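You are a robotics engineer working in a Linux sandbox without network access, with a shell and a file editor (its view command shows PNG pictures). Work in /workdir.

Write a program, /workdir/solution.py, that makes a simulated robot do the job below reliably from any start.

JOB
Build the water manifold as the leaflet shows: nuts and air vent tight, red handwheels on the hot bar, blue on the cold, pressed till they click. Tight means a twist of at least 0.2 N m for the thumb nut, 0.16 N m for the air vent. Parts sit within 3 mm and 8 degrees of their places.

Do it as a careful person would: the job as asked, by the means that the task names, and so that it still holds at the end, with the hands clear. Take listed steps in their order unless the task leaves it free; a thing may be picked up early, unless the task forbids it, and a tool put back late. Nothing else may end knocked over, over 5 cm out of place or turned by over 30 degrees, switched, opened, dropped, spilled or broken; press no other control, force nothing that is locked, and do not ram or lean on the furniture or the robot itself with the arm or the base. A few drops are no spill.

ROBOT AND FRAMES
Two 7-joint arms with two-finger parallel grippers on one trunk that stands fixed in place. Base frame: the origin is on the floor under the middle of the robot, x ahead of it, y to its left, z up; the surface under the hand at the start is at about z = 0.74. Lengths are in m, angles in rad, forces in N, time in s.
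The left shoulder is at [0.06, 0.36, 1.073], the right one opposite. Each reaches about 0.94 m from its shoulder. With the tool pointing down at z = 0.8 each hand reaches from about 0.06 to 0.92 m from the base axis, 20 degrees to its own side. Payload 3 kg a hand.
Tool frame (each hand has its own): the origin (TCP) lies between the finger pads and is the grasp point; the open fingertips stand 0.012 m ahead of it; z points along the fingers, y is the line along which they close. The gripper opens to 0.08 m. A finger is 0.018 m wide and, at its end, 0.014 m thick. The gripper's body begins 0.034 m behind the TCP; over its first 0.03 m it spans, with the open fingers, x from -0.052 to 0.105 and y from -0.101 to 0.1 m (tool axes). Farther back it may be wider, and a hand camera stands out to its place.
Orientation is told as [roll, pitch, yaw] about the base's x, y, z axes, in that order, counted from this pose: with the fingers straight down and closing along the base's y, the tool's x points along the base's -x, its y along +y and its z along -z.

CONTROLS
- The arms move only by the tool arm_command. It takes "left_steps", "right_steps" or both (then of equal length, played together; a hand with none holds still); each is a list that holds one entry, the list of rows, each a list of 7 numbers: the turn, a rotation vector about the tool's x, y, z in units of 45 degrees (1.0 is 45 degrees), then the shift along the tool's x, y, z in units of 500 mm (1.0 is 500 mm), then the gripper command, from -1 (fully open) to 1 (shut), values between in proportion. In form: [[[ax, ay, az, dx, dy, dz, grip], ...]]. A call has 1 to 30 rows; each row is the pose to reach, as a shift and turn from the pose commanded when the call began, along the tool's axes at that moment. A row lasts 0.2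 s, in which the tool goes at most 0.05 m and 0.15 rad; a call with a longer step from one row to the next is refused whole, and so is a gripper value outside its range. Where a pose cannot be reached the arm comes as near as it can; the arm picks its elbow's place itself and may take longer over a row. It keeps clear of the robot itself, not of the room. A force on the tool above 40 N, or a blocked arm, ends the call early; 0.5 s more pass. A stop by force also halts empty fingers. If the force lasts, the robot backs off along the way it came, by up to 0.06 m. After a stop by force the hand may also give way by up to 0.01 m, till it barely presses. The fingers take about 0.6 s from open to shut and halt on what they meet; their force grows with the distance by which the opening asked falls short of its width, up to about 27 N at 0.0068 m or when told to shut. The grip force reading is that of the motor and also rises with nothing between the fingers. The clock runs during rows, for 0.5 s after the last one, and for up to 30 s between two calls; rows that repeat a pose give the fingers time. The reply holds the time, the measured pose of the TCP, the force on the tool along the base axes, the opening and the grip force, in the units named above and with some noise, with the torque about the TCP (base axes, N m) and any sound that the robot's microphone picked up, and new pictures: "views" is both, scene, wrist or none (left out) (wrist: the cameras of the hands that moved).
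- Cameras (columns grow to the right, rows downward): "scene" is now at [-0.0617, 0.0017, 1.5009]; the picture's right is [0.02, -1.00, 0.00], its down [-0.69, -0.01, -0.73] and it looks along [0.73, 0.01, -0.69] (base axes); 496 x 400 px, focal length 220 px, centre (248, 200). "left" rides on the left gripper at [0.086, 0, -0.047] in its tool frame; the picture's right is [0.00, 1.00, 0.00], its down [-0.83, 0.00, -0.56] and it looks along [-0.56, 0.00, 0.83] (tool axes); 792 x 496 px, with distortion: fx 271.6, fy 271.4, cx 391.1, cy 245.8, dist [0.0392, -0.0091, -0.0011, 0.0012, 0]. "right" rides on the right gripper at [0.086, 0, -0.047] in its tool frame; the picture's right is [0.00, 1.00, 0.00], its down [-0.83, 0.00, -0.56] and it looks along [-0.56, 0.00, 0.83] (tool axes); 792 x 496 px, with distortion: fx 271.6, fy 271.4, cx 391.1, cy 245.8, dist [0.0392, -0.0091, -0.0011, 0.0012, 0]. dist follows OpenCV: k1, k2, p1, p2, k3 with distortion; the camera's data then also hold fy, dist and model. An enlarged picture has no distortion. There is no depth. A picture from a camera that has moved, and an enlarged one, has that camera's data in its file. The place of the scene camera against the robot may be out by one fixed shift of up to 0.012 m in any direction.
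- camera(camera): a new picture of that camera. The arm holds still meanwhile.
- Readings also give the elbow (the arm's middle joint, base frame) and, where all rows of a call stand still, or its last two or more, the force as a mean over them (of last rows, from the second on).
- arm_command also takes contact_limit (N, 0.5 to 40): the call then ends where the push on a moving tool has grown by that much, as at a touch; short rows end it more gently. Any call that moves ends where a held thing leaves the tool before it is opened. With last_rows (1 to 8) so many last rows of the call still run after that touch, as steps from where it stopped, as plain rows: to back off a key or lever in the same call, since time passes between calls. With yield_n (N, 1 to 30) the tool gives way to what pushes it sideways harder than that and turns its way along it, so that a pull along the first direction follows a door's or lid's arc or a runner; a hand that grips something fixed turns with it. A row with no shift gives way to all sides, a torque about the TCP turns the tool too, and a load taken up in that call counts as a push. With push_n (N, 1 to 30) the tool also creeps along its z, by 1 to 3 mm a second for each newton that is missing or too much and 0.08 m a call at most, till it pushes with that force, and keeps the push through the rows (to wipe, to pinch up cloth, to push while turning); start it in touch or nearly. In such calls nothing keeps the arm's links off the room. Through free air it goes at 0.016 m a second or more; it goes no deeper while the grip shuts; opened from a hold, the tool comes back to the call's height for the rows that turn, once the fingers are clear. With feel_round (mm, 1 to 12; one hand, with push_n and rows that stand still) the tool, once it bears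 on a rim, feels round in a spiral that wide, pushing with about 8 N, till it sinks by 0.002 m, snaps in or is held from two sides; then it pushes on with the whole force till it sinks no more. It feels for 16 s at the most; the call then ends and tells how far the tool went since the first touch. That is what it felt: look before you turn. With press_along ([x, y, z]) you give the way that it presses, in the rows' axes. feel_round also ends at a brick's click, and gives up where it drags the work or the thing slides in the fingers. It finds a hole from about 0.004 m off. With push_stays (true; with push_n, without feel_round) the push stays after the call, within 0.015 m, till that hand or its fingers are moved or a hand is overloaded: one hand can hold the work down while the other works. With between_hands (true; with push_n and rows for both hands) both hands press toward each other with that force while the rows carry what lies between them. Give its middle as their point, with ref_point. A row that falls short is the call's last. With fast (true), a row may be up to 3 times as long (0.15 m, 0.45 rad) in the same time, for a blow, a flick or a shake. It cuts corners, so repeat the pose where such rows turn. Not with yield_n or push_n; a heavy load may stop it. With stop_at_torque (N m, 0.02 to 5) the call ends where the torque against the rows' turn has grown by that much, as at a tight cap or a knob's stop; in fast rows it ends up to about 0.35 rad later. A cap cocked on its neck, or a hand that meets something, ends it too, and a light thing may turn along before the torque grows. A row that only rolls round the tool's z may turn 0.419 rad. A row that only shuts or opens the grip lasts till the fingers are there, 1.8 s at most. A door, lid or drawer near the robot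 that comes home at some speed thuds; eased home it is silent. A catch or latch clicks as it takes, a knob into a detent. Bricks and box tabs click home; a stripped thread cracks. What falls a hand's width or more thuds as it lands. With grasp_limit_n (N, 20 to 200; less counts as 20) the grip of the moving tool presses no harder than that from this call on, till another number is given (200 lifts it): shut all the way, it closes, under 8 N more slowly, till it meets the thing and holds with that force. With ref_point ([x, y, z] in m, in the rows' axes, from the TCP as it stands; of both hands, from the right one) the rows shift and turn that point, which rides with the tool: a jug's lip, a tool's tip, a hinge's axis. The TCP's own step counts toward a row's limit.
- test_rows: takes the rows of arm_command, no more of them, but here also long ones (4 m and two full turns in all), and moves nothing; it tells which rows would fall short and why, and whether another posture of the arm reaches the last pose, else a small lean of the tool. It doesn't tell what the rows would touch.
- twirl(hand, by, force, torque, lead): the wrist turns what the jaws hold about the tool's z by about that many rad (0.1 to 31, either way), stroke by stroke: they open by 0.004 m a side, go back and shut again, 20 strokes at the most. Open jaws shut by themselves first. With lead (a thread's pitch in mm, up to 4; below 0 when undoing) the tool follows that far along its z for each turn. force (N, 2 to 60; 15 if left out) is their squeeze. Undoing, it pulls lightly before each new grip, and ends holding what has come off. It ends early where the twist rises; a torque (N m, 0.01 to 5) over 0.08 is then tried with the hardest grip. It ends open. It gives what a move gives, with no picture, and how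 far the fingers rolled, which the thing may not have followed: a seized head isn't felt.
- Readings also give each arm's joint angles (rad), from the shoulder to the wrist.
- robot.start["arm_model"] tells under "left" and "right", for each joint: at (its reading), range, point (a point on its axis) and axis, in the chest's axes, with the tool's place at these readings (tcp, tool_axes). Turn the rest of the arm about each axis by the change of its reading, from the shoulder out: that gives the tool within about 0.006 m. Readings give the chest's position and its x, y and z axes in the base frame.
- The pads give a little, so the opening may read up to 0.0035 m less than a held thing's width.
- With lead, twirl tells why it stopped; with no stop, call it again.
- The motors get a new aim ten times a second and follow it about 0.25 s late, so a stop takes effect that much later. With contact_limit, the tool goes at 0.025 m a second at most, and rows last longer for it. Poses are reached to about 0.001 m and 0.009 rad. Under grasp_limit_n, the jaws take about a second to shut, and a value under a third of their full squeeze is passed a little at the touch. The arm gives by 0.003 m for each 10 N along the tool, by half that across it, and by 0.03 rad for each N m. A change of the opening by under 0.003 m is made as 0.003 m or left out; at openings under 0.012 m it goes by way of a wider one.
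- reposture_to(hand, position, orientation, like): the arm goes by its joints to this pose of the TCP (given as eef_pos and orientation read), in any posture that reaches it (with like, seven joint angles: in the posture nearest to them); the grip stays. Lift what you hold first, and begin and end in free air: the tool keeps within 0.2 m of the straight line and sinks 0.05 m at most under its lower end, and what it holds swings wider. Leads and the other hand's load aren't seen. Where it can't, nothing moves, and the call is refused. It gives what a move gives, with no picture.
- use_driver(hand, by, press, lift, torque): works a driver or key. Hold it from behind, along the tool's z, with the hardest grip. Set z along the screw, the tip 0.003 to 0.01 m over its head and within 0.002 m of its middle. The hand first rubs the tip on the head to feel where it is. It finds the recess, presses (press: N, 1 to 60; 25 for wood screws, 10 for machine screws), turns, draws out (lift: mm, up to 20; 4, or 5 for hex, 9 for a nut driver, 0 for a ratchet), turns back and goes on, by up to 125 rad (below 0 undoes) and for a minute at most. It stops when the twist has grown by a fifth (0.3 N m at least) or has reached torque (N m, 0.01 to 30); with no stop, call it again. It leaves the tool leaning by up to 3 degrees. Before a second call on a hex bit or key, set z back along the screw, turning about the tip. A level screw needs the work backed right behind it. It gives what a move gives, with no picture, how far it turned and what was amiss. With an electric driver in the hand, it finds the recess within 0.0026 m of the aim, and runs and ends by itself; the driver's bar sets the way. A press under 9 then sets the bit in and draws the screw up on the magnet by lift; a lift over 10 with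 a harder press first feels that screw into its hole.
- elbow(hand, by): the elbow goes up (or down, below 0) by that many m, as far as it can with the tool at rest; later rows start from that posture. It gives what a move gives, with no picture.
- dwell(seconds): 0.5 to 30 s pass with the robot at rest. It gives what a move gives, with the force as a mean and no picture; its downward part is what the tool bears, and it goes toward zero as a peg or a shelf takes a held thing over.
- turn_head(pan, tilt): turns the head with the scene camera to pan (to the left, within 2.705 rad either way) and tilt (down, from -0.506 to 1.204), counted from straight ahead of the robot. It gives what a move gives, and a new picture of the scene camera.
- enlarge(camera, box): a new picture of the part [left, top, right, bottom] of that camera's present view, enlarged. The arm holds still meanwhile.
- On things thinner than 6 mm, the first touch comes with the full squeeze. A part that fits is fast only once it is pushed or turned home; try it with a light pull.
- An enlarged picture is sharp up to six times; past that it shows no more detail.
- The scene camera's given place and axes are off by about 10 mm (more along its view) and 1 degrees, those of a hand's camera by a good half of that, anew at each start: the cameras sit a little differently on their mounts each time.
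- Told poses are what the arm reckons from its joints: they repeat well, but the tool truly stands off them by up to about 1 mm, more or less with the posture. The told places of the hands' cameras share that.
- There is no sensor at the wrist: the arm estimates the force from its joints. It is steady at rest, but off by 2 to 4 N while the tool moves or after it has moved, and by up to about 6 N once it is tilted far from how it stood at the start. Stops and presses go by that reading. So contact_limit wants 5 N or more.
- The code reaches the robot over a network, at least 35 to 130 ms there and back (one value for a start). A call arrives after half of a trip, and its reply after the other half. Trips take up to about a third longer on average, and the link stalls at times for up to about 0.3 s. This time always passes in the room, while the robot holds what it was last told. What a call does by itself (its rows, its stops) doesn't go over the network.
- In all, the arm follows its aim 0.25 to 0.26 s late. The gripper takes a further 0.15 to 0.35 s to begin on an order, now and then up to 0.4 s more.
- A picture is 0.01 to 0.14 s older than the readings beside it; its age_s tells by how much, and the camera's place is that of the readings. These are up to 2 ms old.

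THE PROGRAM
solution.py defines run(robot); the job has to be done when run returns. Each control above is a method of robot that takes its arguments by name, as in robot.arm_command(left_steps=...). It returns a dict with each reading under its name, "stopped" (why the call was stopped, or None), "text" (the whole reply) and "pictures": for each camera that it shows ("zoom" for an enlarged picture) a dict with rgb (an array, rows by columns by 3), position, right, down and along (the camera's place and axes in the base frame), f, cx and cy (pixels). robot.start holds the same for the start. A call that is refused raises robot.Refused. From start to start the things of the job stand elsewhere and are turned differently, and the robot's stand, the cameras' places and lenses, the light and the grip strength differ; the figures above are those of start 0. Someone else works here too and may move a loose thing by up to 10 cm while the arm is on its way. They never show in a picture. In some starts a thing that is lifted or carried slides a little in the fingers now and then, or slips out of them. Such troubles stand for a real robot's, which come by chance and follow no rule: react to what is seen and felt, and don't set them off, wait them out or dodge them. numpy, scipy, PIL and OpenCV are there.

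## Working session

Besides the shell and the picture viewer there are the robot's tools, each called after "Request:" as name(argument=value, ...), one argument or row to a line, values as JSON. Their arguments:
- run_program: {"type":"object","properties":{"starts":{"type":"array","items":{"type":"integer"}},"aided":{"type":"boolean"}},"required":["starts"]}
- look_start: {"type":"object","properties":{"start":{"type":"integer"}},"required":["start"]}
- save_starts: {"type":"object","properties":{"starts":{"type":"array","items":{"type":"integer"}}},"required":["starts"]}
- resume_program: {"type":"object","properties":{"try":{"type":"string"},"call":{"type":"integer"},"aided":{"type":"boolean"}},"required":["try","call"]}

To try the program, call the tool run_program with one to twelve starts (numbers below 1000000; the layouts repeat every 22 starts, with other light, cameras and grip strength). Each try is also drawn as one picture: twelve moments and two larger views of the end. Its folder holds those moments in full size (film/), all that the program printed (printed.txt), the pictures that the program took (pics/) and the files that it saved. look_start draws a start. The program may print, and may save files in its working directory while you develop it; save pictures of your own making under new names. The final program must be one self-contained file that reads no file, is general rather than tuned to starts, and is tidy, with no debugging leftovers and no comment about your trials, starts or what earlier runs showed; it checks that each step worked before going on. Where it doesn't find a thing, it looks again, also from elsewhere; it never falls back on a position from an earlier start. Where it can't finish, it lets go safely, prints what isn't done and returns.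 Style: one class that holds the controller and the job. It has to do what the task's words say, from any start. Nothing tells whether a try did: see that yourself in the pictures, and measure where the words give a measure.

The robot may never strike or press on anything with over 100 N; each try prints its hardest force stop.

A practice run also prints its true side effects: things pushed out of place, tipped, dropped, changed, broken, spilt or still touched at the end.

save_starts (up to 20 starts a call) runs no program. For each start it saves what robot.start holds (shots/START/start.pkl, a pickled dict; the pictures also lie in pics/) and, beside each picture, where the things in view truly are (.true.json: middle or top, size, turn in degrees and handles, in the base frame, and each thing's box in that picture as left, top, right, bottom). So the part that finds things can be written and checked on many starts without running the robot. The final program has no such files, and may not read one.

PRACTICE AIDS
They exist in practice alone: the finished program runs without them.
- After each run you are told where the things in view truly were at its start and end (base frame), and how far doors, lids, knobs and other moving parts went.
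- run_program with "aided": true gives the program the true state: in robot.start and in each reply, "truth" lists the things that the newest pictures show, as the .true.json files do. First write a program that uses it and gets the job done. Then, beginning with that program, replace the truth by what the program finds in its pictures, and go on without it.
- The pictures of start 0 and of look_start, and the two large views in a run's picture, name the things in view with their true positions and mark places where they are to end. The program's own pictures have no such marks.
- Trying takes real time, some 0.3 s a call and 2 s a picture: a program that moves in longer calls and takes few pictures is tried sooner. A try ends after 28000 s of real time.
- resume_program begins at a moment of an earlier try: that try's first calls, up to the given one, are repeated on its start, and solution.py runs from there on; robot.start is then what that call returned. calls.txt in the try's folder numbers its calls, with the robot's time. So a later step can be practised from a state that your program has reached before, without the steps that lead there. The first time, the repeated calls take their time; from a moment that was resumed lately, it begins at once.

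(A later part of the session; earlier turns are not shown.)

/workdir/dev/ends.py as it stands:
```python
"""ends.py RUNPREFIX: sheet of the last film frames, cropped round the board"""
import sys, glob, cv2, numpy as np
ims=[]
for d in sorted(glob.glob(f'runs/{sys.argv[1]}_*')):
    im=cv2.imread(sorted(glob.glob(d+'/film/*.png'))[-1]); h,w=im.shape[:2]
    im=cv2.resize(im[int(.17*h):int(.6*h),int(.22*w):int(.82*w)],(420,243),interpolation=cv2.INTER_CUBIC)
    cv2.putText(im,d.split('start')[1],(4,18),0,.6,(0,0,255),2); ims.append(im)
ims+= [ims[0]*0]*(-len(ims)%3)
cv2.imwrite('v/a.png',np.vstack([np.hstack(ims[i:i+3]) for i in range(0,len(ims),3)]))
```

View /workdir/runs/041_start137/film.png

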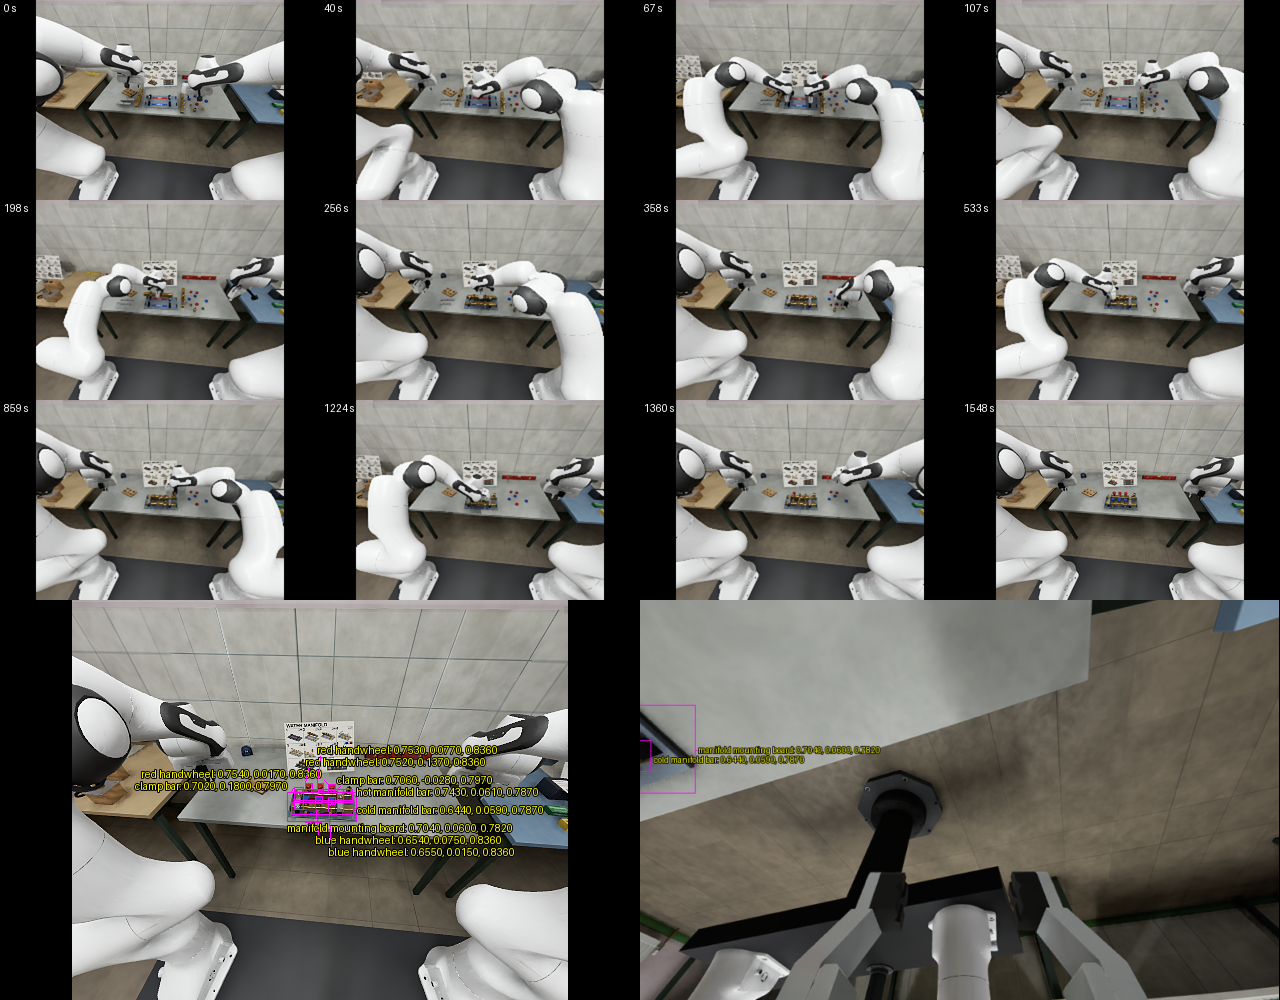

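Request:
run_program(
  starts=[138,139,140,141,142,143,144,145,146,147,148,149],
)

```text
start 138: the program ran to its end; ended at 1669 s after 693 calls; force stops 0; side effects: none; picture: runs/042_start138/film.png
truly, at the start (base frame, m): manifold mounting board middle [0.757, 0.048, 0.782], turned -95.0 degrees; hot manifold bar middle [0.735, 0.296, 0.763], turned 3.0 degrees; valve insert middle [0.826, 0.485, 0.763], turned -79.0 degrees; valve insert middle [0.835, 0.436, 0.763], turned -79.0 degrees; valve insert middle [0.845, 0.387, 0.763], turned -79.0 degrees; cold manifold bar middle [0.729, -0.19, 0.763], turned -1.0 degrees; valve insert middle [0.875, 0.494, 0.763], turned -79.0 degrees; valve insert middle [0.894, 0.396, 0.763], turned -79.0 degrees; clamp bar middle [0.755, 0.472, 0.749], turned -11.0 degrees; clamp bar middle [0.621, 0.426, 0.749], turned -3.0 degrees; red handwheel middle [0.832, -0.258, 0.748], turned -98.0 degrees; red handwheel middle [0.772, -0.315, 0.748], turned -77.0 degrees; red handwheel middle [0.828, -0.403, 0.748], turned -75.0 degrees; blue handwheel middle [0.766, -0.262, 0.748], turned -92.0 degrees; blue handwheel middle [0.92, -0.295, 0.748], turned -107.0 degrees; blue handwheel middle [0.749, -0.393, 0.748], turned -92.0 degrees
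truly, at the end (base frame, m): manifold mounting board middle [0.704, 0.052, 0.782], turned -90.0 degrees; hot manifold bar middle [0.744, 0.052, 0.787], turned -90.0 degrees; valve insert middle [0.755, 0.129, 0.817], turned -120.0 degrees; valve insert middle [0.754, 0.068, 0.817], turned -121.0 degrees; valve insert middle [0.753, 0.009, 0.817], turned -120.0 degrees; cold manifold bar middle [0.645, 0.053, 0.787], turned -90.0 degrees; valve insert middle [0.654, 0.13, 0.817], turned -135.0 degrees; valve insert middle [0.654, 0.07, 0.817], turned -120.0 degrees; valve insert middle [0.654, 0.009, 0.817], turned -120.0 degrees; clamp bar middle [0.703, -0.037, 0.797], turned -90.0 degrees; clamp bar middle [0.703, 0.173, 0.797], turned -90.0 degrees; red handwheel middle [0.754, 0.009, 0.836], turned -53.0 degrees; red handwheel middle [0.754, 0.129, 0.836], turned -19.0 degrees; red handwheel middle [0.754, 0.069, 0.836], turned -29.0 degrees; blue handwheel middle [0.654, 0.07, 0.836], turned -47.0 degrees; blue handwheel middle [0.654, 0.01, 0.836], turned -77.0 degrees
Trouble: the cold bar is not where it was.
The manifold is built.

start 139: the program ran to its end; ended at 1578 s after 687 calls; force stops 0; side effects: none; picture: runs/042_start139/film.png
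truly, at the start (base frame, m): manifold mounting board middle [0.793, 0.041, 0.782], turned -91.0 degrees; hot manifold bar middle [0.827, 0.28, 0.763], turned -4.0 degrees; valve insert middle [0.78, 0.467, 0.763], turned -73.0 degrees; valve insert middle [0.794, 0.419, 0.763], turned -73.0 degrees; valve insert middle [0.808, 0.372, 0.763], turned -73.0 degrees; cold manifold bar middle [0.739, -0.181, 0.763], turned 2.0 degrees; valve insert middle [0.828, 0.482, 0.763], turned -73.0 degrees; valve insert middle [0.842, 0.434, 0.763], turned -73.0 degrees; valve insert middle [0.856, 0.386, 0.763], turned -73.0 degrees; clamp bar middle [0.72, 0.42, 0.749], turned 0.0 degrees; clamp bar middle [0.65, 0.459, 0.749], turned 7.0 degrees; red handwheel middle [0.884, -0.286, 0.748], turned -98.0 degrees; red handwheel middle [0.734, -0.308, 0.748], turned -93.0 degrees; red handwheel middle [0.818, -0.395, 0.748], turned -75.0 degrees; blue handwheel middle [0.81, -0.261, 0.748], turned -84.0 degrees; blue handwheel middle [0.886, -0.344, 0.748], turned -96.0 degrees
truly, at the end (base frame, m): manifold mounting board middle [0.705, 0.042, 0.782], turned -89.0 degrees; hot manifold bar middle [0.745, 0.043, 0.787], turned -89.0 degrees; valve insert middle [0.754, 0.12, 0.817], turned -119.0 degrees; valve insert middle [0.755, 0.059, 0.817], turned -120.0 degrees; valve insert middle [0.756, -0.001, 0.817], turned -104.0 degrees; cold manifold bar middle [0.645, 0.041, 0.787], turned -89.0 degrees; valve insert middle [0.654, 0.117, 0.817], turned -119.0 degrees; valve insert middle [0.655, 0.057, 0.817], turned -104.0 degrees; valve insert middle [0.655, -0.003, 0.817], turned -104.0 degrees; clamp bar middle [0.707, -0.047, 0.797], turned -89.0 degrees; clamp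 bar middle [0.703, 0.163, 0.797], turned -89.0 degrees; red handwheel middle [0.755, 0.0, 0.836], turned -51.0 degrees; red handwheel middle [0.753, 0.12, 0.836], turned -62.0 degrees; red handwheel middle [0.754, 0.06, 0.836], turned -29.0 degrees; blue handwheel middle [0.655, 0.057, 0.836], turned -39.0 degrees; blue handwheel middle [0.655, -0.003, 0.836], turned -49.0 degrees
Trouble: the cold bar is not where it was.
The manifold is built.

start 140: the program ran to its end; ended at 960 s after 322 calls; force stops 0; side effects: none; picture: runs/042_start140/film.png
truly, at the start (base frame, m): manifold mounting board middle [0.77, 0.06, 0.782], turned -93.0 degrees; hot manifold bar middle [0.778, 0.302, 0.763], turned -1.0 degrees; valve insert middle [0.802, 0.486, 0.763], turned -78.0 degrees; valve insert middle [0.812, 0.438, 0.763], turned -78.0 degrees; valve insert middle [0.823, 0.389, 0.763], turned -78.0 degrees; cold manifold bar middle [0.811, -0.181, 0.763], turned -1.0 degrees; valve insert middle [0.851, 0.497, 0.763], turned -78.0 degrees; valve insert middle [0.861, 0.448, 0.763], turned -78.0 degrees; valve insert middle [0.872, 0.399, 0.763], turned -78.0 degrees; clamp bar middle [0.71, 0.431, 0.749], turned -4.0 degrees; clamp bar middle [0.607, 0.436, 0.749], turned -11.0 degrees; red handwheel middle [0.88, -0.247, 0.748], turned -64.0 degrees; red handwheel middle [0.758, -0.32, 0.748], turned -81.0 degrees; red handwheel middle [0.818, -0.412, 0.748], turned -98.0 degrees; blue handwheel middle [0.758, -0.249, 0.748], turned -68.0 degrees; blue handwheel middle [0.911, -0.338, 0.748], turned -103.0 degrees
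truly, at the end (base frame, m): 
Trouble: the right hand was stopped on its way (stopped in row 1 (right hand): the held thing left the tool; the commanded pose is now the measured one).
Trouble: the left hand was stopped on its way (stopped in row 16 (left hand): the held thing left the tool; the commanded pose is now the measured one).
Trouble: no hand can bring the right clamp to its place.
Trouble: no hand can bring the right clamp to its place.
Trouble: no hand can bring the right clamp to its place.
Trouble: no hand can bring the right clamp to its place.
Trouble: no hand can bring the right clamp to its place.
Trouble: no hand can bring the right clamp to its place.
Trouble: no hand can bring the right clamp to its place.
Trouble: no hand can bring the right clamp to its place.
Trouble: no hand can bring the right clamp to its place.
Trouble: no hand can bring the right clamp to its place.
Stopped, since it keeps going wrong. Not done: right clamp, left nut, right nut, air vent, left hot insert, middle hot insert, right hot insert, left cold insert, middle cold insert, right cold insert, left red handwheel, middle red handwheel, right red handwheel, left blue handwheel, middle blue handwheel, right blue handwheel.

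start 141: the program ran to its end; ended at 1526 s after 692 calls; force stops 0; side effects: none; picture: runs/042_start141/film.png
truly, at the start (base frame, m): manifold mounting board middle [0.76, 0.047, 0.782], turned -99.0 degrees; hot manifold bar middle [0.758, 0.285, 0.763], turned 3.0 degrees; valve insert middle [0.812, 0.515, 0.763], turned -87.0 degrees; valve insert middle [0.815, 0.465, 0.763], turned -87.0 degrees; valve insert middle [0.817, 0.415, 0.763], turned -87.0 degrees; cold manifold bar middle [0.752, -0.184, 0.763], turned 2.0 degrees; valve insert middle [0.862, 0.518, 0.763], turned -87.0 degrees; valve insert middle [0.865, 0.468, 0.763], turned -87.0 degrees; valve insert middle [0.867, 0.418, 0.763], turned -87.0 degrees; clamp bar middle [0.718, 0.43, 0.749], turned -9.0 degrees; clamp bar middle [0.608, 0.451, 0.749], turned -12.0 degrees; red handwheel middle [0.819, -0.258, 0.748], turned -108.0 degrees; red handwheel middle [0.743, -0.326, 0.748], turned -91.0 degrees; red handwheel middle [0.911, -0.412, 0.748], turned -61.0 degrees; blue handwheel middle [0.743, -0.252, 0.748], turned -89.0 degrees; blue handwheel middle [0.897, -0.318, 0.748], turned -86.0 degrees
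truly, at the end (base frame, m): manifold mounting board middle [0.703, 0.053, 0.782], turned -90.0 degrees; hot manifold bar middle [0.744, 0.053, 0.787], turned -90.0 degrees; valve insert middle [0.754, 0.009, 0.817], turned -135.0 degrees; valve insert middle [0.754, 0.069, 0.817], turned -120.0 degrees; valve insert middle [0.754, 0.129, 0.817], turned -120.0 degrees; cold manifold bar middle [0.644, 0.053, 0.787], turned -90.0 degrees; valve insert middle [0.654, 0.009, 0.817], turned -136.0 degrees; valve insert middle [0.654, 0.069, 0.817], turned -136.0 degrees; valve insert middle [0.654, 0.13, 0.817], turned -121.0 degrees; clamp bar middle [0.702, -0.036, 0.797], turned -90.0 degrees; clamp bar middle [0.703, 0.174, 0.797], turned -90.0 degrees; red handwheel middle [0.753, 0.069, 0.836], turned -63.0 degrees; red handwheel middle [0.753, 0.129, 0.836], turned -61.0 degrees; red handwheel middle [0.753, 0.009, 0.836], turned -16.0 degrees; blue handwheel middle [0.654, 0.13, 0.836], turned -44.0 degrees; blue handwheel middle [0.653, 0.01, 0.836], turned -41.0 degrees
The manifold is built.

start 142: the program ran to its end; ended at 1530 s after 678 calls; force stops 0; side effects: none; picture: runs/042_start142/film.png
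truly, at the start (base frame, m): manifold mounting board middle [0.709, 0.054, 0.782], turned -81.0 degrees; hot manifold bar middle [0.759, 0.288, 0.763], turned 2.0 degrees; valve insert middle [0.805, 0.466, 0.763], turned -74.0 degrees; valve insert middle [0.819, 0.418, 0.763], turned -74.0 degrees; valve insert middle [0.833, 0.37, 0.763], turned -74.0 degrees; cold manifold bar middle [0.788, -0.185, 0.763], turned -2.0 degrees; valve insert middle [0.853, 0.48, 0.763], turned -74.0 degrees; valve insert middle [0.867, 0.432, 0.763], turned -74.0 degrees; valve insert middle [0.881, 0.384, 0.763], turned -74.0 degrees; clamp bar middle [0.709, 0.434, 0.749], turned 1.0 degrees; clamp bar middle [0.634, 0.451, 0.749], turned 6.0 degrees; red handwheel middle [0.892, -0.279, 0.748], turned -80.0 degrees; red handwheel middle [0.78, -0.314, 0.748], turned -89.0 degrees; red handwheel middle [0.935, -0.377, 0.748], turned -73.0 degrees; blue handwheel middle [0.698, -0.254, 0.748], turned -83.0 degrees; blue handwheel middle [0.841, -0.252, 0.748], turned -92.0 degrees
truly, at the end (base frame, m): manifold mounting board middle [0.697, 0.051, 0.782], turned -84.0 degrees; hot manifold bar middle [0.737, 0.055, 0.787], turned -84.0 degrees; valve insert middle [0.739, 0.132, 0.817], turned -115.0 degrees; valve insert middle [0.745, 0.072, 0.817], turned -129.0 degrees; valve insert middle [0.752, 0.013, 0.817], turned -99.0 degrees; cold manifold bar middle [0.638, 0.045, 0.787], turned -84.0 degrees; valve insert middle [0.639, 0.122, 0.817], turned -129.0 degrees; valve insert middle [0.646, 0.062, 0.817], turned -129.0 degrees; valve insert middle [0.652, 0.003, 0.817], turned -98.0 degrees; clamp bar middle [0.706, -0.038, 0.797], turned -84.0 degrees; clamp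 bar middle [0.684, 0.171, 0.797], turned -84.0 degrees; red handwheel middle [0.745, 0.072, 0.836], turned -29.0 degrees; red handwheel middle [0.739, 0.132, 0.836], turned -53.0 degrees; red handwheel middle [0.751, 0.012, 0.836], turned -22.0 degrees; blue handwheel middle [0.639, 0.123, 0.836], turned -47.0 degrees; blue handwheel middle [0.652, 0.003, 0.836], turned -41.0 degrees
The manifold is built.

start 143: the program ran to its end; ended at 1516 s after 666 calls; force stops 0; side effects: none; picture: runs/042_start143/film.png
truly, at the start (base frame, m): manifold mounting board middle [0.771, 0.051, 0.782], turned -77.0 degrees; hot manifold bar middle [0.751, 0.286, 0.763], turned 0.0 degrees; valve insert middle [0.851, 0.485, 0.763], turned -120.0 degrees; valve insert middle [0.826, 0.441, 0.763], turned -120.0 degrees; valve insert middle [0.801, 0.398, 0.763], turned -120.0 degrees; cold manifold bar middle [0.753, -0.182, 0.763], turned -1.0 degrees; valve insert middle [0.894, 0.46, 0.763], turned -120.0 degrees; valve insert middle [0.87, 0.416, 0.763], turned -120.0 degrees; valve insert middle [0.845, 0.373, 0.763], turned -120.0 degrees; clamp bar middle [0.718, 0.407, 0.749], turned 3.0 degrees; clamp bar middle [0.62, 0.41, 0.749], turned -10.0 degrees; red handwheel middle [0.934, -0.254, 0.748], turned -125.0 degrees; red handwheel middle [0.822, -0.27, 0.748], turned -87.0 degrees; red handwheel middle [0.866, -0.415, 0.748], turned -128.0 degrees; blue handwheel middle [0.765, -0.265, 0.748], turned -103.0 degrees; blue handwheel middle [0.874, -0.349, 0.748], turned -116.0 degrees
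truly, at the end (base frame, m): manifold mounting board middle [0.704, 0.043, 0.782], turned -88.0 degrees; hot manifold bar middle [0.745, 0.044, 0.787], turned -88.0 degrees; valve insert middle [0.651, 0.119, 0.817], turned -148.0 degrees; valve insert middle [0.754, 0.06, 0.817], turned -163.0 degrees; valve insert middle [0.751, 0.12, 0.817], turned -134.0 degrees; cold manifold bar middle [0.644, 0.041, 0.787], turned -88.0 degrees; valve insert middle [0.656, -0.002, 0.817], turned -163.0 degrees; valve insert middle [0.653, 0.058, 0.817], turned -149.0 degrees; valve insert middle [0.756, 0.0, 0.817], turned -156.0 degrees; clamp bar middle [0.706, -0.045, 0.797], turned -88.0 degrees; clamp bar middle [0.7, 0.165, 0.797], turned -89.0 degrees; red handwheel middle [0.756, 0.0, 0.836], turned -96.0 degrees; red handwheel middle [0.752, 0.12, 0.836], turned -55.0 degrees; red handwheel middle [0.754, 0.06, 0.836], turned -79.0 degrees; blue handwheel middle [0.651, 0.118, 0.836], turned -71.0 degrees; blue handwheel middle [0.655, -0.002, 0.836], turned -70.0 degrees
The manifold is built.

start 144: the program ran to its end; ended at 1545 s after 697 calls; force stops 0; side effects: none; picture: runs/042_start144/film.png
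truly, at the start (base frame, m): manifold mounting board middle [0.762, 0.042, 0.782], turned -91.0 degrees; hot manifold bar middle [0.819, 0.276, 0.763], turned -8.0 degrees; valve insert middle [0.783, 0.505, 0.763], turned -91.0 degrees; valve insert middle [0.782, 0.455, 0.763], turned -91.0 degrees; valve insert middle [0.781, 0.405, 0.763], turned -91.0 degrees; cold manifold bar middle [0.802, -0.174, 0.763], turned 2.0 degrees; valve insert middle [0.833, 0.504, 0.763], turned -91.0 degrees; valve insert middle [0.832, 0.454, 0.763], turned -91.0 degrees; valve insert middle [0.831, 0.404, 0.763], turned -91.0 degrees; clamp bar middle [0.72, 0.425, 0.749], turned -5.0 degrees; clamp bar middle [0.593, 0.414, 0.749], turned 4.0 degrees; red handwheel middle [0.922, -0.255, 0.748], turned -126.0 degrees; red handwheel middle [0.832, -0.254, 0.748], turned -122.0 degrees; red handwheel middle [0.889, -0.324, 0.748], turned -61.0 degrees; blue handwheel middle [0.763, -0.284, 0.748], turned -110.0 degrees; blue handwheel middle [0.945, -0.313, 0.748], turned -85.0 degrees
truly, at the end (base frame, m): manifold mounting board middle [0.704, 0.043, 0.782], turned -89.0 degrees; hot manifold bar middle [0.745, 0.044, 0.787], turned -89.0 degrees; valve insert middle [0.755, 0.0, 0.817], turned -136.0 degrees; valve insert middle [0.755, 0.06, 0.817], turned -120.0 degrees; valve insert middle [0.754, 0.12, 0.817], turned -120.0 degrees; cold manifold bar middle [0.645, 0.044, 0.787], turned -89.0 degrees; valve insert middle [0.655, 0.0, 0.817], turned -135.0 degrees; valve insert middle [0.655, 0.06, 0.817], turned -135.0 degrees; valve insert middle [0.654, 0.12, 0.817], turned -120.0 degrees; clamp bar middle [0.705, -0.045, 0.797], turned -90.0 degrees; clamp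 bar middle [0.703, 0.165, 0.797], turned -89.0 degrees; red handwheel middle [0.755, 0.0, 0.836], turned -79.0 degrees; red handwheel middle [0.754, 0.12, 0.836], turned -91.0 degrees; red handwheel middle [0.754, 0.06, 0.836], turned -15.0 degrees; blue handwheel middle [0.654, 0.06, 0.836], turned -65.0 degrees; blue handwheel middle [0.655, 0.0, 0.836], turned -54.0 degrees
The manifold is built.

start 145: the program ran to its end; ended at 1597 s after 715 calls; force stops 0; side effects: none; picture: runs/042_start145/film.png
truly, at the start (base frame, m): manifold mounting board middle [0.718, 0.053, 0.782], turned -93.0 degrees; hot manifold bar middle [0.734, 0.283, 0.763], turned 3.0 degrees; valve insert middle [0.783, 0.478, 0.763], turned -79.0 degrees; valve insert middle [0.793, 0.429, 0.763], turned -79.0 degrees; valve insert middle [0.803, 0.38, 0.763], turned -79.0 degrees; cold manifold bar middle [0.758, -0.191, 0.763], turned -1.0 degrees; valve insert middle [0.832, 0.488, 0.763], turned -79.0 degrees; valve insert middle [0.842, 0.439, 0.763], turned -79.0 degrees; valve insert middle [0.852, 0.39, 0.763], turned -79.0 degrees; clamp bar middle [0.711, 0.41, 0.749], turned 6.0 degrees; clamp bar middle [0.624, 0.451, 0.749], turned 2.0 degrees; red handwheel middle [0.894, -0.261, 0.748], turned -111.0 degrees; red handwheel middle [0.831, -0.26, 0.748], turned -107.0 degrees; red handwheel middle [0.929, -0.382, 0.748], turned -58.0 degrees; blue handwheel middle [0.772, -0.259, 0.748], turned -67.0 degrees; blue handwheel middle [0.736, -0.325, 0.748], turned -99.0 degrees
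truly, at the end (base frame, m): manifold mounting board middle [0.703, 0.054, 0.782], turned -91.0 degrees; hot manifold bar middle [0.744, 0.053, 0.787], turned -91.0 degrees; valve insert middle [0.754, 0.13, 0.817], turned -123.0 degrees; valve insert middle [0.754, 0.07, 0.817], turned -121.0 degrees; valve insert middle [0.753, 0.01, 0.817], turned -111.0 degrees; cold manifold bar middle [0.643, 0.055, 0.787], turned -91.0 degrees; valve insert middle [0.654, 0.132, 0.817], turned -106.0 degrees; valve insert middle [0.654, 0.071, 0.817], turned -138.0 degrees; valve insert middle [0.653, 0.011, 0.817], turned -118.0 degrees; clamp bar middle [0.702, -0.035, 0.797], turned -91.0 degrees; clamp bar middle [0.705, 0.175, 0.797], turned -91.0 degrees; red handwheel middle [0.753, 0.07, 0.836], turned -68.0 degrees; red handwheel middle [0.754, 0.13, 0.836], turned -78.0 degrees; red handwheel middle [0.753, 0.01, 0.836], turned -14.0 degrees; blue handwheel middle [0.653, 0.071, 0.836], turned -20.0 degrees; blue handwheel middle [0.654, 0.131, 0.836], turned -54.0 degrees
Trouble: the right hand was stopped on its way (stopped in row 4 (right hand): the held thing left the tool; the commanded pose is now the measured one).
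Trouble: the left hand was stopped on its way (stopped in row 4 (left hand): the held thing left the tool; the commanded pose is now the measured one).
The manifold is built.

start 146: the program ran to its end; ended at 1779 s after 739 calls; force stops 0; side effects: none; picture: runs/042_start146/film.png
truly, at the start (base frame, m): manifold mounting board middle [0.746, 0.057, 0.782], turned -80.0 degrees; hot manifold bar middle [0.739, 0.293, 0.763], turned -4.0 degrees; valve insert middle [0.783, 0.483, 0.763], turned -87.0 degrees; valve insert middle [0.785, 0.433, 0.763], turned -87.0 degrees; valve insert middle [0.787, 0.383, 0.763], turned -87.0 degrees; cold manifold bar middle [0.761, -0.175, 0.763], turned 2.0 degrees; valve insert middle [0.833, 0.485, 0.763], turned -87.0 degrees; valve insert middle [0.835, 0.435, 0.763], turned -87.0 degrees; valve insert middle [0.837, 0.385, 0.763], turned -87.0 degrees; clamp bar middle [0.714, 0.428, 0.749], turned 2.0 degrees; clamp bar middle [0.654, 0.419, 0.749], turned -6.0 degrees; red handwheel middle [0.838, -0.248, 0.748], turned -82.0 degrees; red handwheel middle [0.698, -0.361, 0.748], turned -67.0 degrees; red handwheel middle [0.912, -0.332, 0.748], turned -108.0 degrees; blue handwheel middle [0.757, -0.258, 0.748], turned -111.0 degrees; blue handwheel middle [0.802, -0.321, 0.748], turned -79.0 degrees
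truly, at the end (base frame, m): manifold mounting board middle [0.703, 0.05, 0.782], turned -89.0 degrees; hot manifold bar middle [0.743, 0.05, 0.787], turned -89.0 degrees; valve insert middle [0.754, 0.007, 0.817], turned -134.0 degrees; valve insert middle [0.752, 0.067, 0.817], turned -119.0 degrees; valve insert middle [0.751, 0.127, 0.817], turned 152.0 degrees; cold manifold bar middle [0.644, 0.048, 0.787], turned -89.0 degrees; valve insert middle [0.655, 0.004, 0.817], turned -133.0 degrees; valve insert middle [0.653, 0.064, 0.817], turned -133.0 degrees; valve insert middle [0.652, 0.124, 0.817], turned -119.0 degrees; clamp bar middle [0.705, -0.039, 0.797], turned -88.0 degrees; clamp bar middle [0.701, 0.171, 0.797], turned -89.0 degrees; red handwheel middle [0.752, 0.067, 0.836], turned -36.0 degrees; red handwheel middle [0.751, 0.127, 0.836], turned -36.0 degrees; red handwheel middle [0.754, 0.007, 0.836], turned -62.0 degrees; blue handwheel middle [0.652, 0.125, 0.836], turned -80.0 degrees; blue handwheel middle [0.655, 0.005, 0.836], turned -33.0 degrees
Trouble: the left hand was stopped on its way (stopped in row 9 (left hand): the held thing left the tool; the commanded pose is now the measured one).
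The manifold is built.

start 147: the program ran to its end; ended at 1563 s after 678 calls; force stops 0; side effects: none; picture: runs/042_start147/film.png
truly, at the start (base frame, m): manifold mounting board middle [0.714, 0.058, 0.782], turned -79.0 degrees; hot manifold bar middle [0.73, 0.299, 0.763], turned -2.0 degrees; valve insert middle [0.807, 0.507, 0.763], turned -93.0 degrees; valve insert middle [0.805, 0.457, 0.763], turned -93.0 degrees; valve insert middle [0.802, 0.407, 0.763], turned -93.0 degrees; cold manifold bar middle [0.746, -0.184, 0.763], turned -1.0 degrees; valve insert middle [0.857, 0.504, 0.763], turned -93.0 degrees; valve insert middle [0.855, 0.454, 0.763], turned -93.0 degrees; valve insert middle [0.852, 0.404, 0.763], turned -93.0 degrees; clamp bar middle [0.711, 0.445, 0.749], turned -3.0 degrees; clamp bar middle [0.616, 0.425, 0.749], turned -3.0 degrees; red handwheel middle [0.934, -0.259, 0.748], turned -65.0 degrees; red handwheel middle [0.843, -0.25, 0.748], turned -111.0 degrees; red handwheel middle [0.767, -0.436, 0.748], turned -106.0 degrees; blue handwheel middle [0.771, -0.282, 0.748], turned -82.0 degrees; blue handwheel middle [0.882, -0.348, 0.748], turned -96.0 degrees
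truly, at the end (base frame, m): manifold mounting board middle [0.696, 0.054, 0.782], turned -84.0 degrees; hot manifold bar middle [0.736, 0.058, 0.787], turned -84.0 degrees; valve insert middle [0.751, 0.015, 0.817], turned -130.0 degrees; valve insert middle [0.745, 0.075, 0.817], turned -130.0 degrees; valve insert middle [0.739, 0.135, 0.817], turned -115.0 degrees; cold manifold bar middle [0.637, 0.048, 0.787], turned -84.0 degrees; valve insert middle [0.651, 0.006, 0.817], turned -130.0 degrees; valve insert middle [0.645, 0.065, 0.817], turned -130.0 degrees; valve insert middle [0.639, 0.125, 0.817], turned -130.0 degrees; clamp bar middle [0.704, -0.034, 0.797], turned -84.0 degrees; clamp bar middle [0.683, 0.176, 0.797], turned -84.0 degrees; red handwheel middle [0.75, 0.015, 0.836], turned -28.0 degrees; red handwheel middle [0.744, 0.075, 0.836], turned -60.0 degrees; red handwheel middle [0.738, 0.135, 0.836], turned -56.0 degrees; blue handwheel middle [0.645, 0.066, 0.836], turned -32.0 degrees; blue handwheel middle [0.651, 0.006, 0.836], turned -45.0 degrees
Trouble: the cold bar is not where it was.
The manifold is built.

start 148: the program ran to its end; ended at 1610 s after 669 calls; force stops 0; side effects: none; picture: runs/042_start148/film.png
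truly, at the start (base frame, m): manifold mounting board middle [0.768, 0.053, 0.782], turned -95.0 degrees; hot manifold bar middle [0.792, 0.291, 0.763], turned -2.0 degrees; valve insert middle [0.847, 0.494, 0.763], turned -113.0 degrees; valve insert middle [0.827, 0.448, 0.763], turned -113.0 degrees; valve insert middle [0.807, 0.402, 0.763], turned -113.0 degrees; cold manifold bar middle [0.792, -0.167, 0.763], turned 1.0 degrees; valve insert middle [0.893, 0.474, 0.763], turned -113.0 degrees; valve insert middle [0.873, 0.428, 0.763], turned -113.0 degrees; valve insert middle [0.853, 0.382, 0.763], turned -113.0 degrees; clamp bar middle [0.706, 0.419, 0.749], turned 2.0 degrees; clamp bar middle [0.615, 0.455, 0.749], turned -10.0 degrees; red handwheel middle [0.916, -0.259, 0.748], turned -56.0 degrees; red handwheel middle [0.659, -0.255, 0.748], turned -112.0 degrees; red handwheel middle [0.916, -0.375, 0.748], turned -129.0 degrees; blue handwheel middle [0.725, -0.229, 0.748], turned -78.0 degrees; blue handwheel middle [0.71, -0.369, 0.748], turned -88.0 degrees
truly, at the end (base frame, m): manifold mounting board middle [0.703, 0.056, 0.782], turned -90.0 degrees; hot manifold bar middle [0.744, 0.055, 0.787], turned -90.0 degrees; valve insert middle [0.654, 0.133, 0.817], turned -144.0 degrees; valve insert middle [0.754, 0.072, 0.817], turned -135.0 degrees; valve insert middle [0.754, 0.132, 0.817], turned -136.0 degrees; cold manifold bar middle [0.643, 0.056, 0.787], turned -90.0 degrees; valve insert middle [0.652, 0.012, 0.817], turned -151.0 degrees; valve insert middle [0.653, 0.072, 0.817], turned -150.0 degrees; valve insert middle [0.753, 0.011, 0.817], turned -150.0 degrees; clamp bar middle [0.702, -0.033, 0.797], turned -91.0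 degrees; clamp bar middle [0.703, 0.177, 0.797], turned -91.0 degrees; red handwheel middle [0.753, 0.011, 0.836], turned -26.0 degrees; red handwheel middle [0.754, 0.131, 0.836], turned -96.0 degrees; red handwheel middle [0.753, 0.071, 0.836], turned -84.0 degrees; blue handwheel middle [0.653, 0.073, 0.836], turned -48.0 degrees; blue handwheel middle [0.653, 0.133, 0.836], turned -58.0 degrees
Trouble: the nut is not where it was.
The manifold is built.

start 149: the program ran to its end; ended at 1461 s after 640 calls; force stops 0; side effects: none; picture: runs/042_start149/film.png
truly, at the start (base frame, m): manifold mounting board middle [0.713, 0.045, 0.782], turned -97.0 degrees; hot manifold bar middle [0.76, 0.283, 0.763], turned 3.0 degrees; valve insert middle [0.851, 0.518, 0.763], turned -111.0 degrees; valve insert middle [0.832, 0.472, 0.763], turned -111.0 degrees; valve insert middle [0.814, 0.425, 0.763], turned -111.0 degrees; cold manifold bar middle [0.766, -0.18, 0.763], turned 0.0 degrees; valve insert middle [0.897, 0.5, 0.763], turned -111.0 degrees; valve insert middle [0.879, 0.454, 0.763], turned -111.0 degrees; valve insert middle [0.861, 0.407, 0.763], turned -111.0 degrees; clamp bar middle [0.722, 0.456, 0.749], turned 16.0 degrees; clamp bar middle [0.637, 0.451, 0.749], turned 1.0 degrees; red handwheel middle [0.876, -0.25, 0.748], turned -106.0 degrees; red handwheel middle [0.763, -0.317, 0.748], turned -82.0 degrees; red handwheel middle [0.821, -0.427, 0.748], turned -59.0 degrees; blue handwheel middle [0.798, -0.259, 0.748], turned -86.0 degrees; blue handwheel middle [0.825, -0.335, 0.748], turned -90.0 degrees
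truly, at the end (base frame, m): manifold mounting board middle [0.701, 0.05, 0.782], turned -92.0 degrees; hot manifold bar middle [0.741, 0.049, 0.787], turned -92.0 degrees; valve insert middle [0.654, 0.129, 0.817], turned -138.0 degrees; valve insert middle [0.751, 0.065, 0.817], turned -137.0 degrees; valve insert middle [0.753, 0.125, 0.817], turned -137.0 degrees; cold manifold bar middle [0.641, 0.052, 0.787], turned -92.0 degrees; valve insert middle [0.65, 0.008, 0.817], turned -152.0 degrees; valve insert middle [0.652, 0.068, 0.817], turned -136.0 degrees; valve insert middle [0.749, 0.004, 0.817], turned -151.0 degrees; clamp bar middle [0.697, -0.039, 0.797], turned -92.0 degrees; clamp bar middle [0.704, 0.171, 0.797], turned -92.0 degrees; red handwheel middle [0.749, 0.005, 0.836], turned -63.0 degrees; red handwheel middle [0.753, 0.125, 0.836], turned -54.0 degrees; red handwheel middle [0.751, 0.065, 0.836], turned -16.0 degrees; blue handwheel middle [0.652, 0.068, 0.836], turned -45.0 degrees; blue handwheel middle [0.649, 0.008, 0.836], turned -47.0 degrees
The manifold is built.
```

```bash
cd /workdir; python3 dev/ends.py 042; ls runs/042_start140/pics | tail -40 | grep png | tr '\n' ' '
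```

```text
311_zoom.png 314_zoom.png 318_zoom.png 320_zoom.png 322_zoom.png 327_zoom.png 329_zoom.png 332_zoom.png 336_zoom.png 338_zoom.png 340_zoom.png 344_zoom.png 346_zoom.png 349_zoom.png 353_zoom.png 355_zoom.png 357_zoom.png 362_zoom.png 364_zoom.png 367_zoom.png 
```

View /workdir/v/a.png

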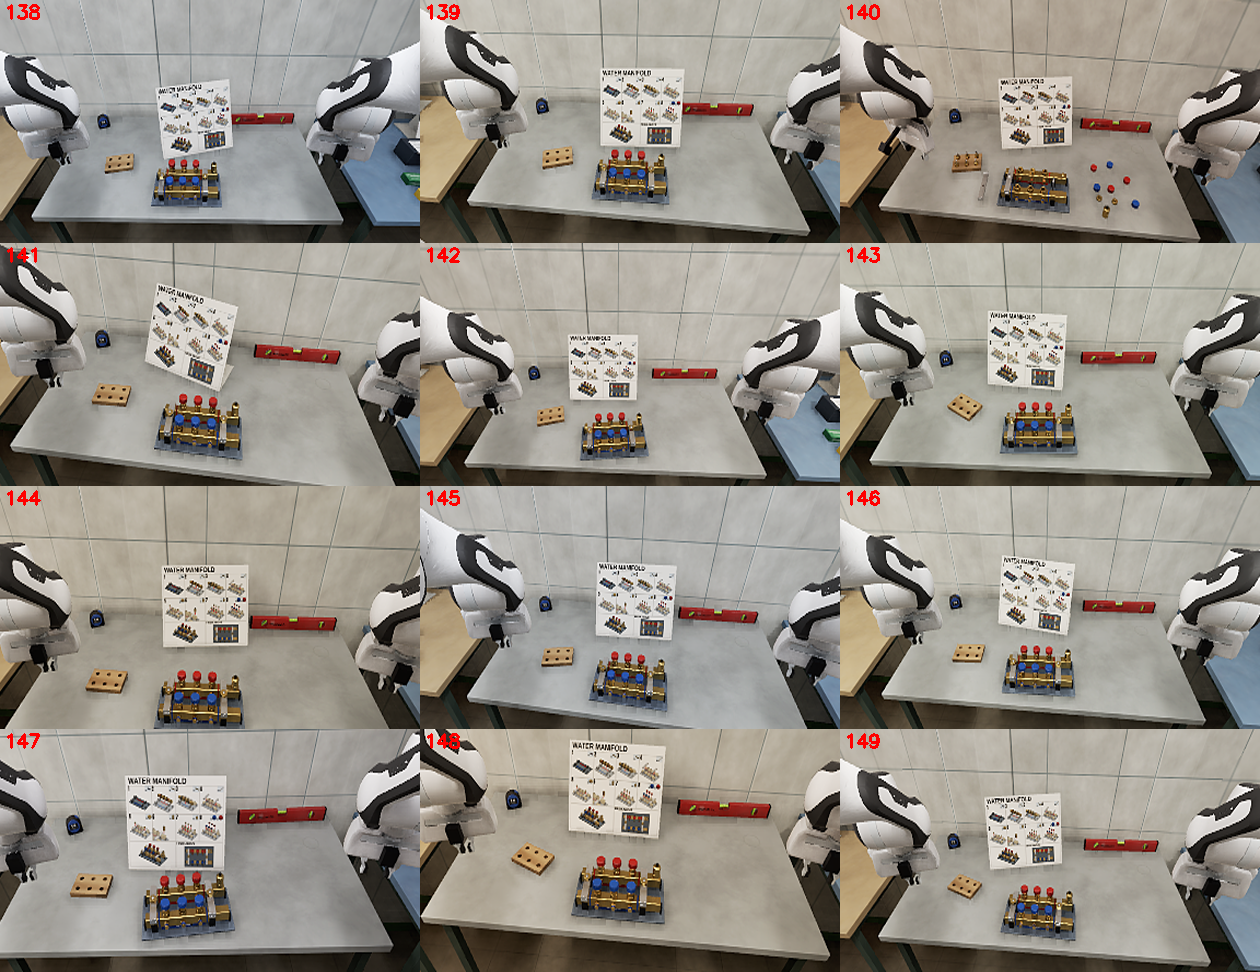

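```bash
cd /workdir && python3 - <<'E'
import cv2,glob,numpy as np
rows=[]
for s in (141,138):
    fs=sorted(glob.glob(f'runs/042_start{s}/film/*.png')); ims=[cv2.imread(f) for f in (fs[0],fs[-1])]
    rows.append(np.hstack([cv2.resize(i[:260,100:400],(600,520)) for i in ims]))
cv2.imwrite('v/a.png',np.vstack(rows))
fs=sorted(glob.glob('runs/042_start140/pics/*.png'))
print([f.split('/')[-1] for f in fs if 150<int(f.split('/')[-1][:3])<215])
ims=[cv2.resize(cv2.imread(f),(600,376)) for f in fs[-7:-1]]
cv2.imwrite('v/b.png',np.vstack([np.hstack(ims[i:i+2]) for i in (0,2,4)]))
E
```

```text
['159_zoom.png', '161_zoom.png', '163_zoom.png', '165_zoom.png', '169_zoom.png', '178_zoom.png', '181_zoom.png', '183_zoom.png', '187_zoom.png', '190_zoom.png', '192_zoom.png', '194_zoom.png', '197_zoom.png', '200_zoom.png', '208_zoom.png', '211_zoom.png', '213_zoom.png']
```

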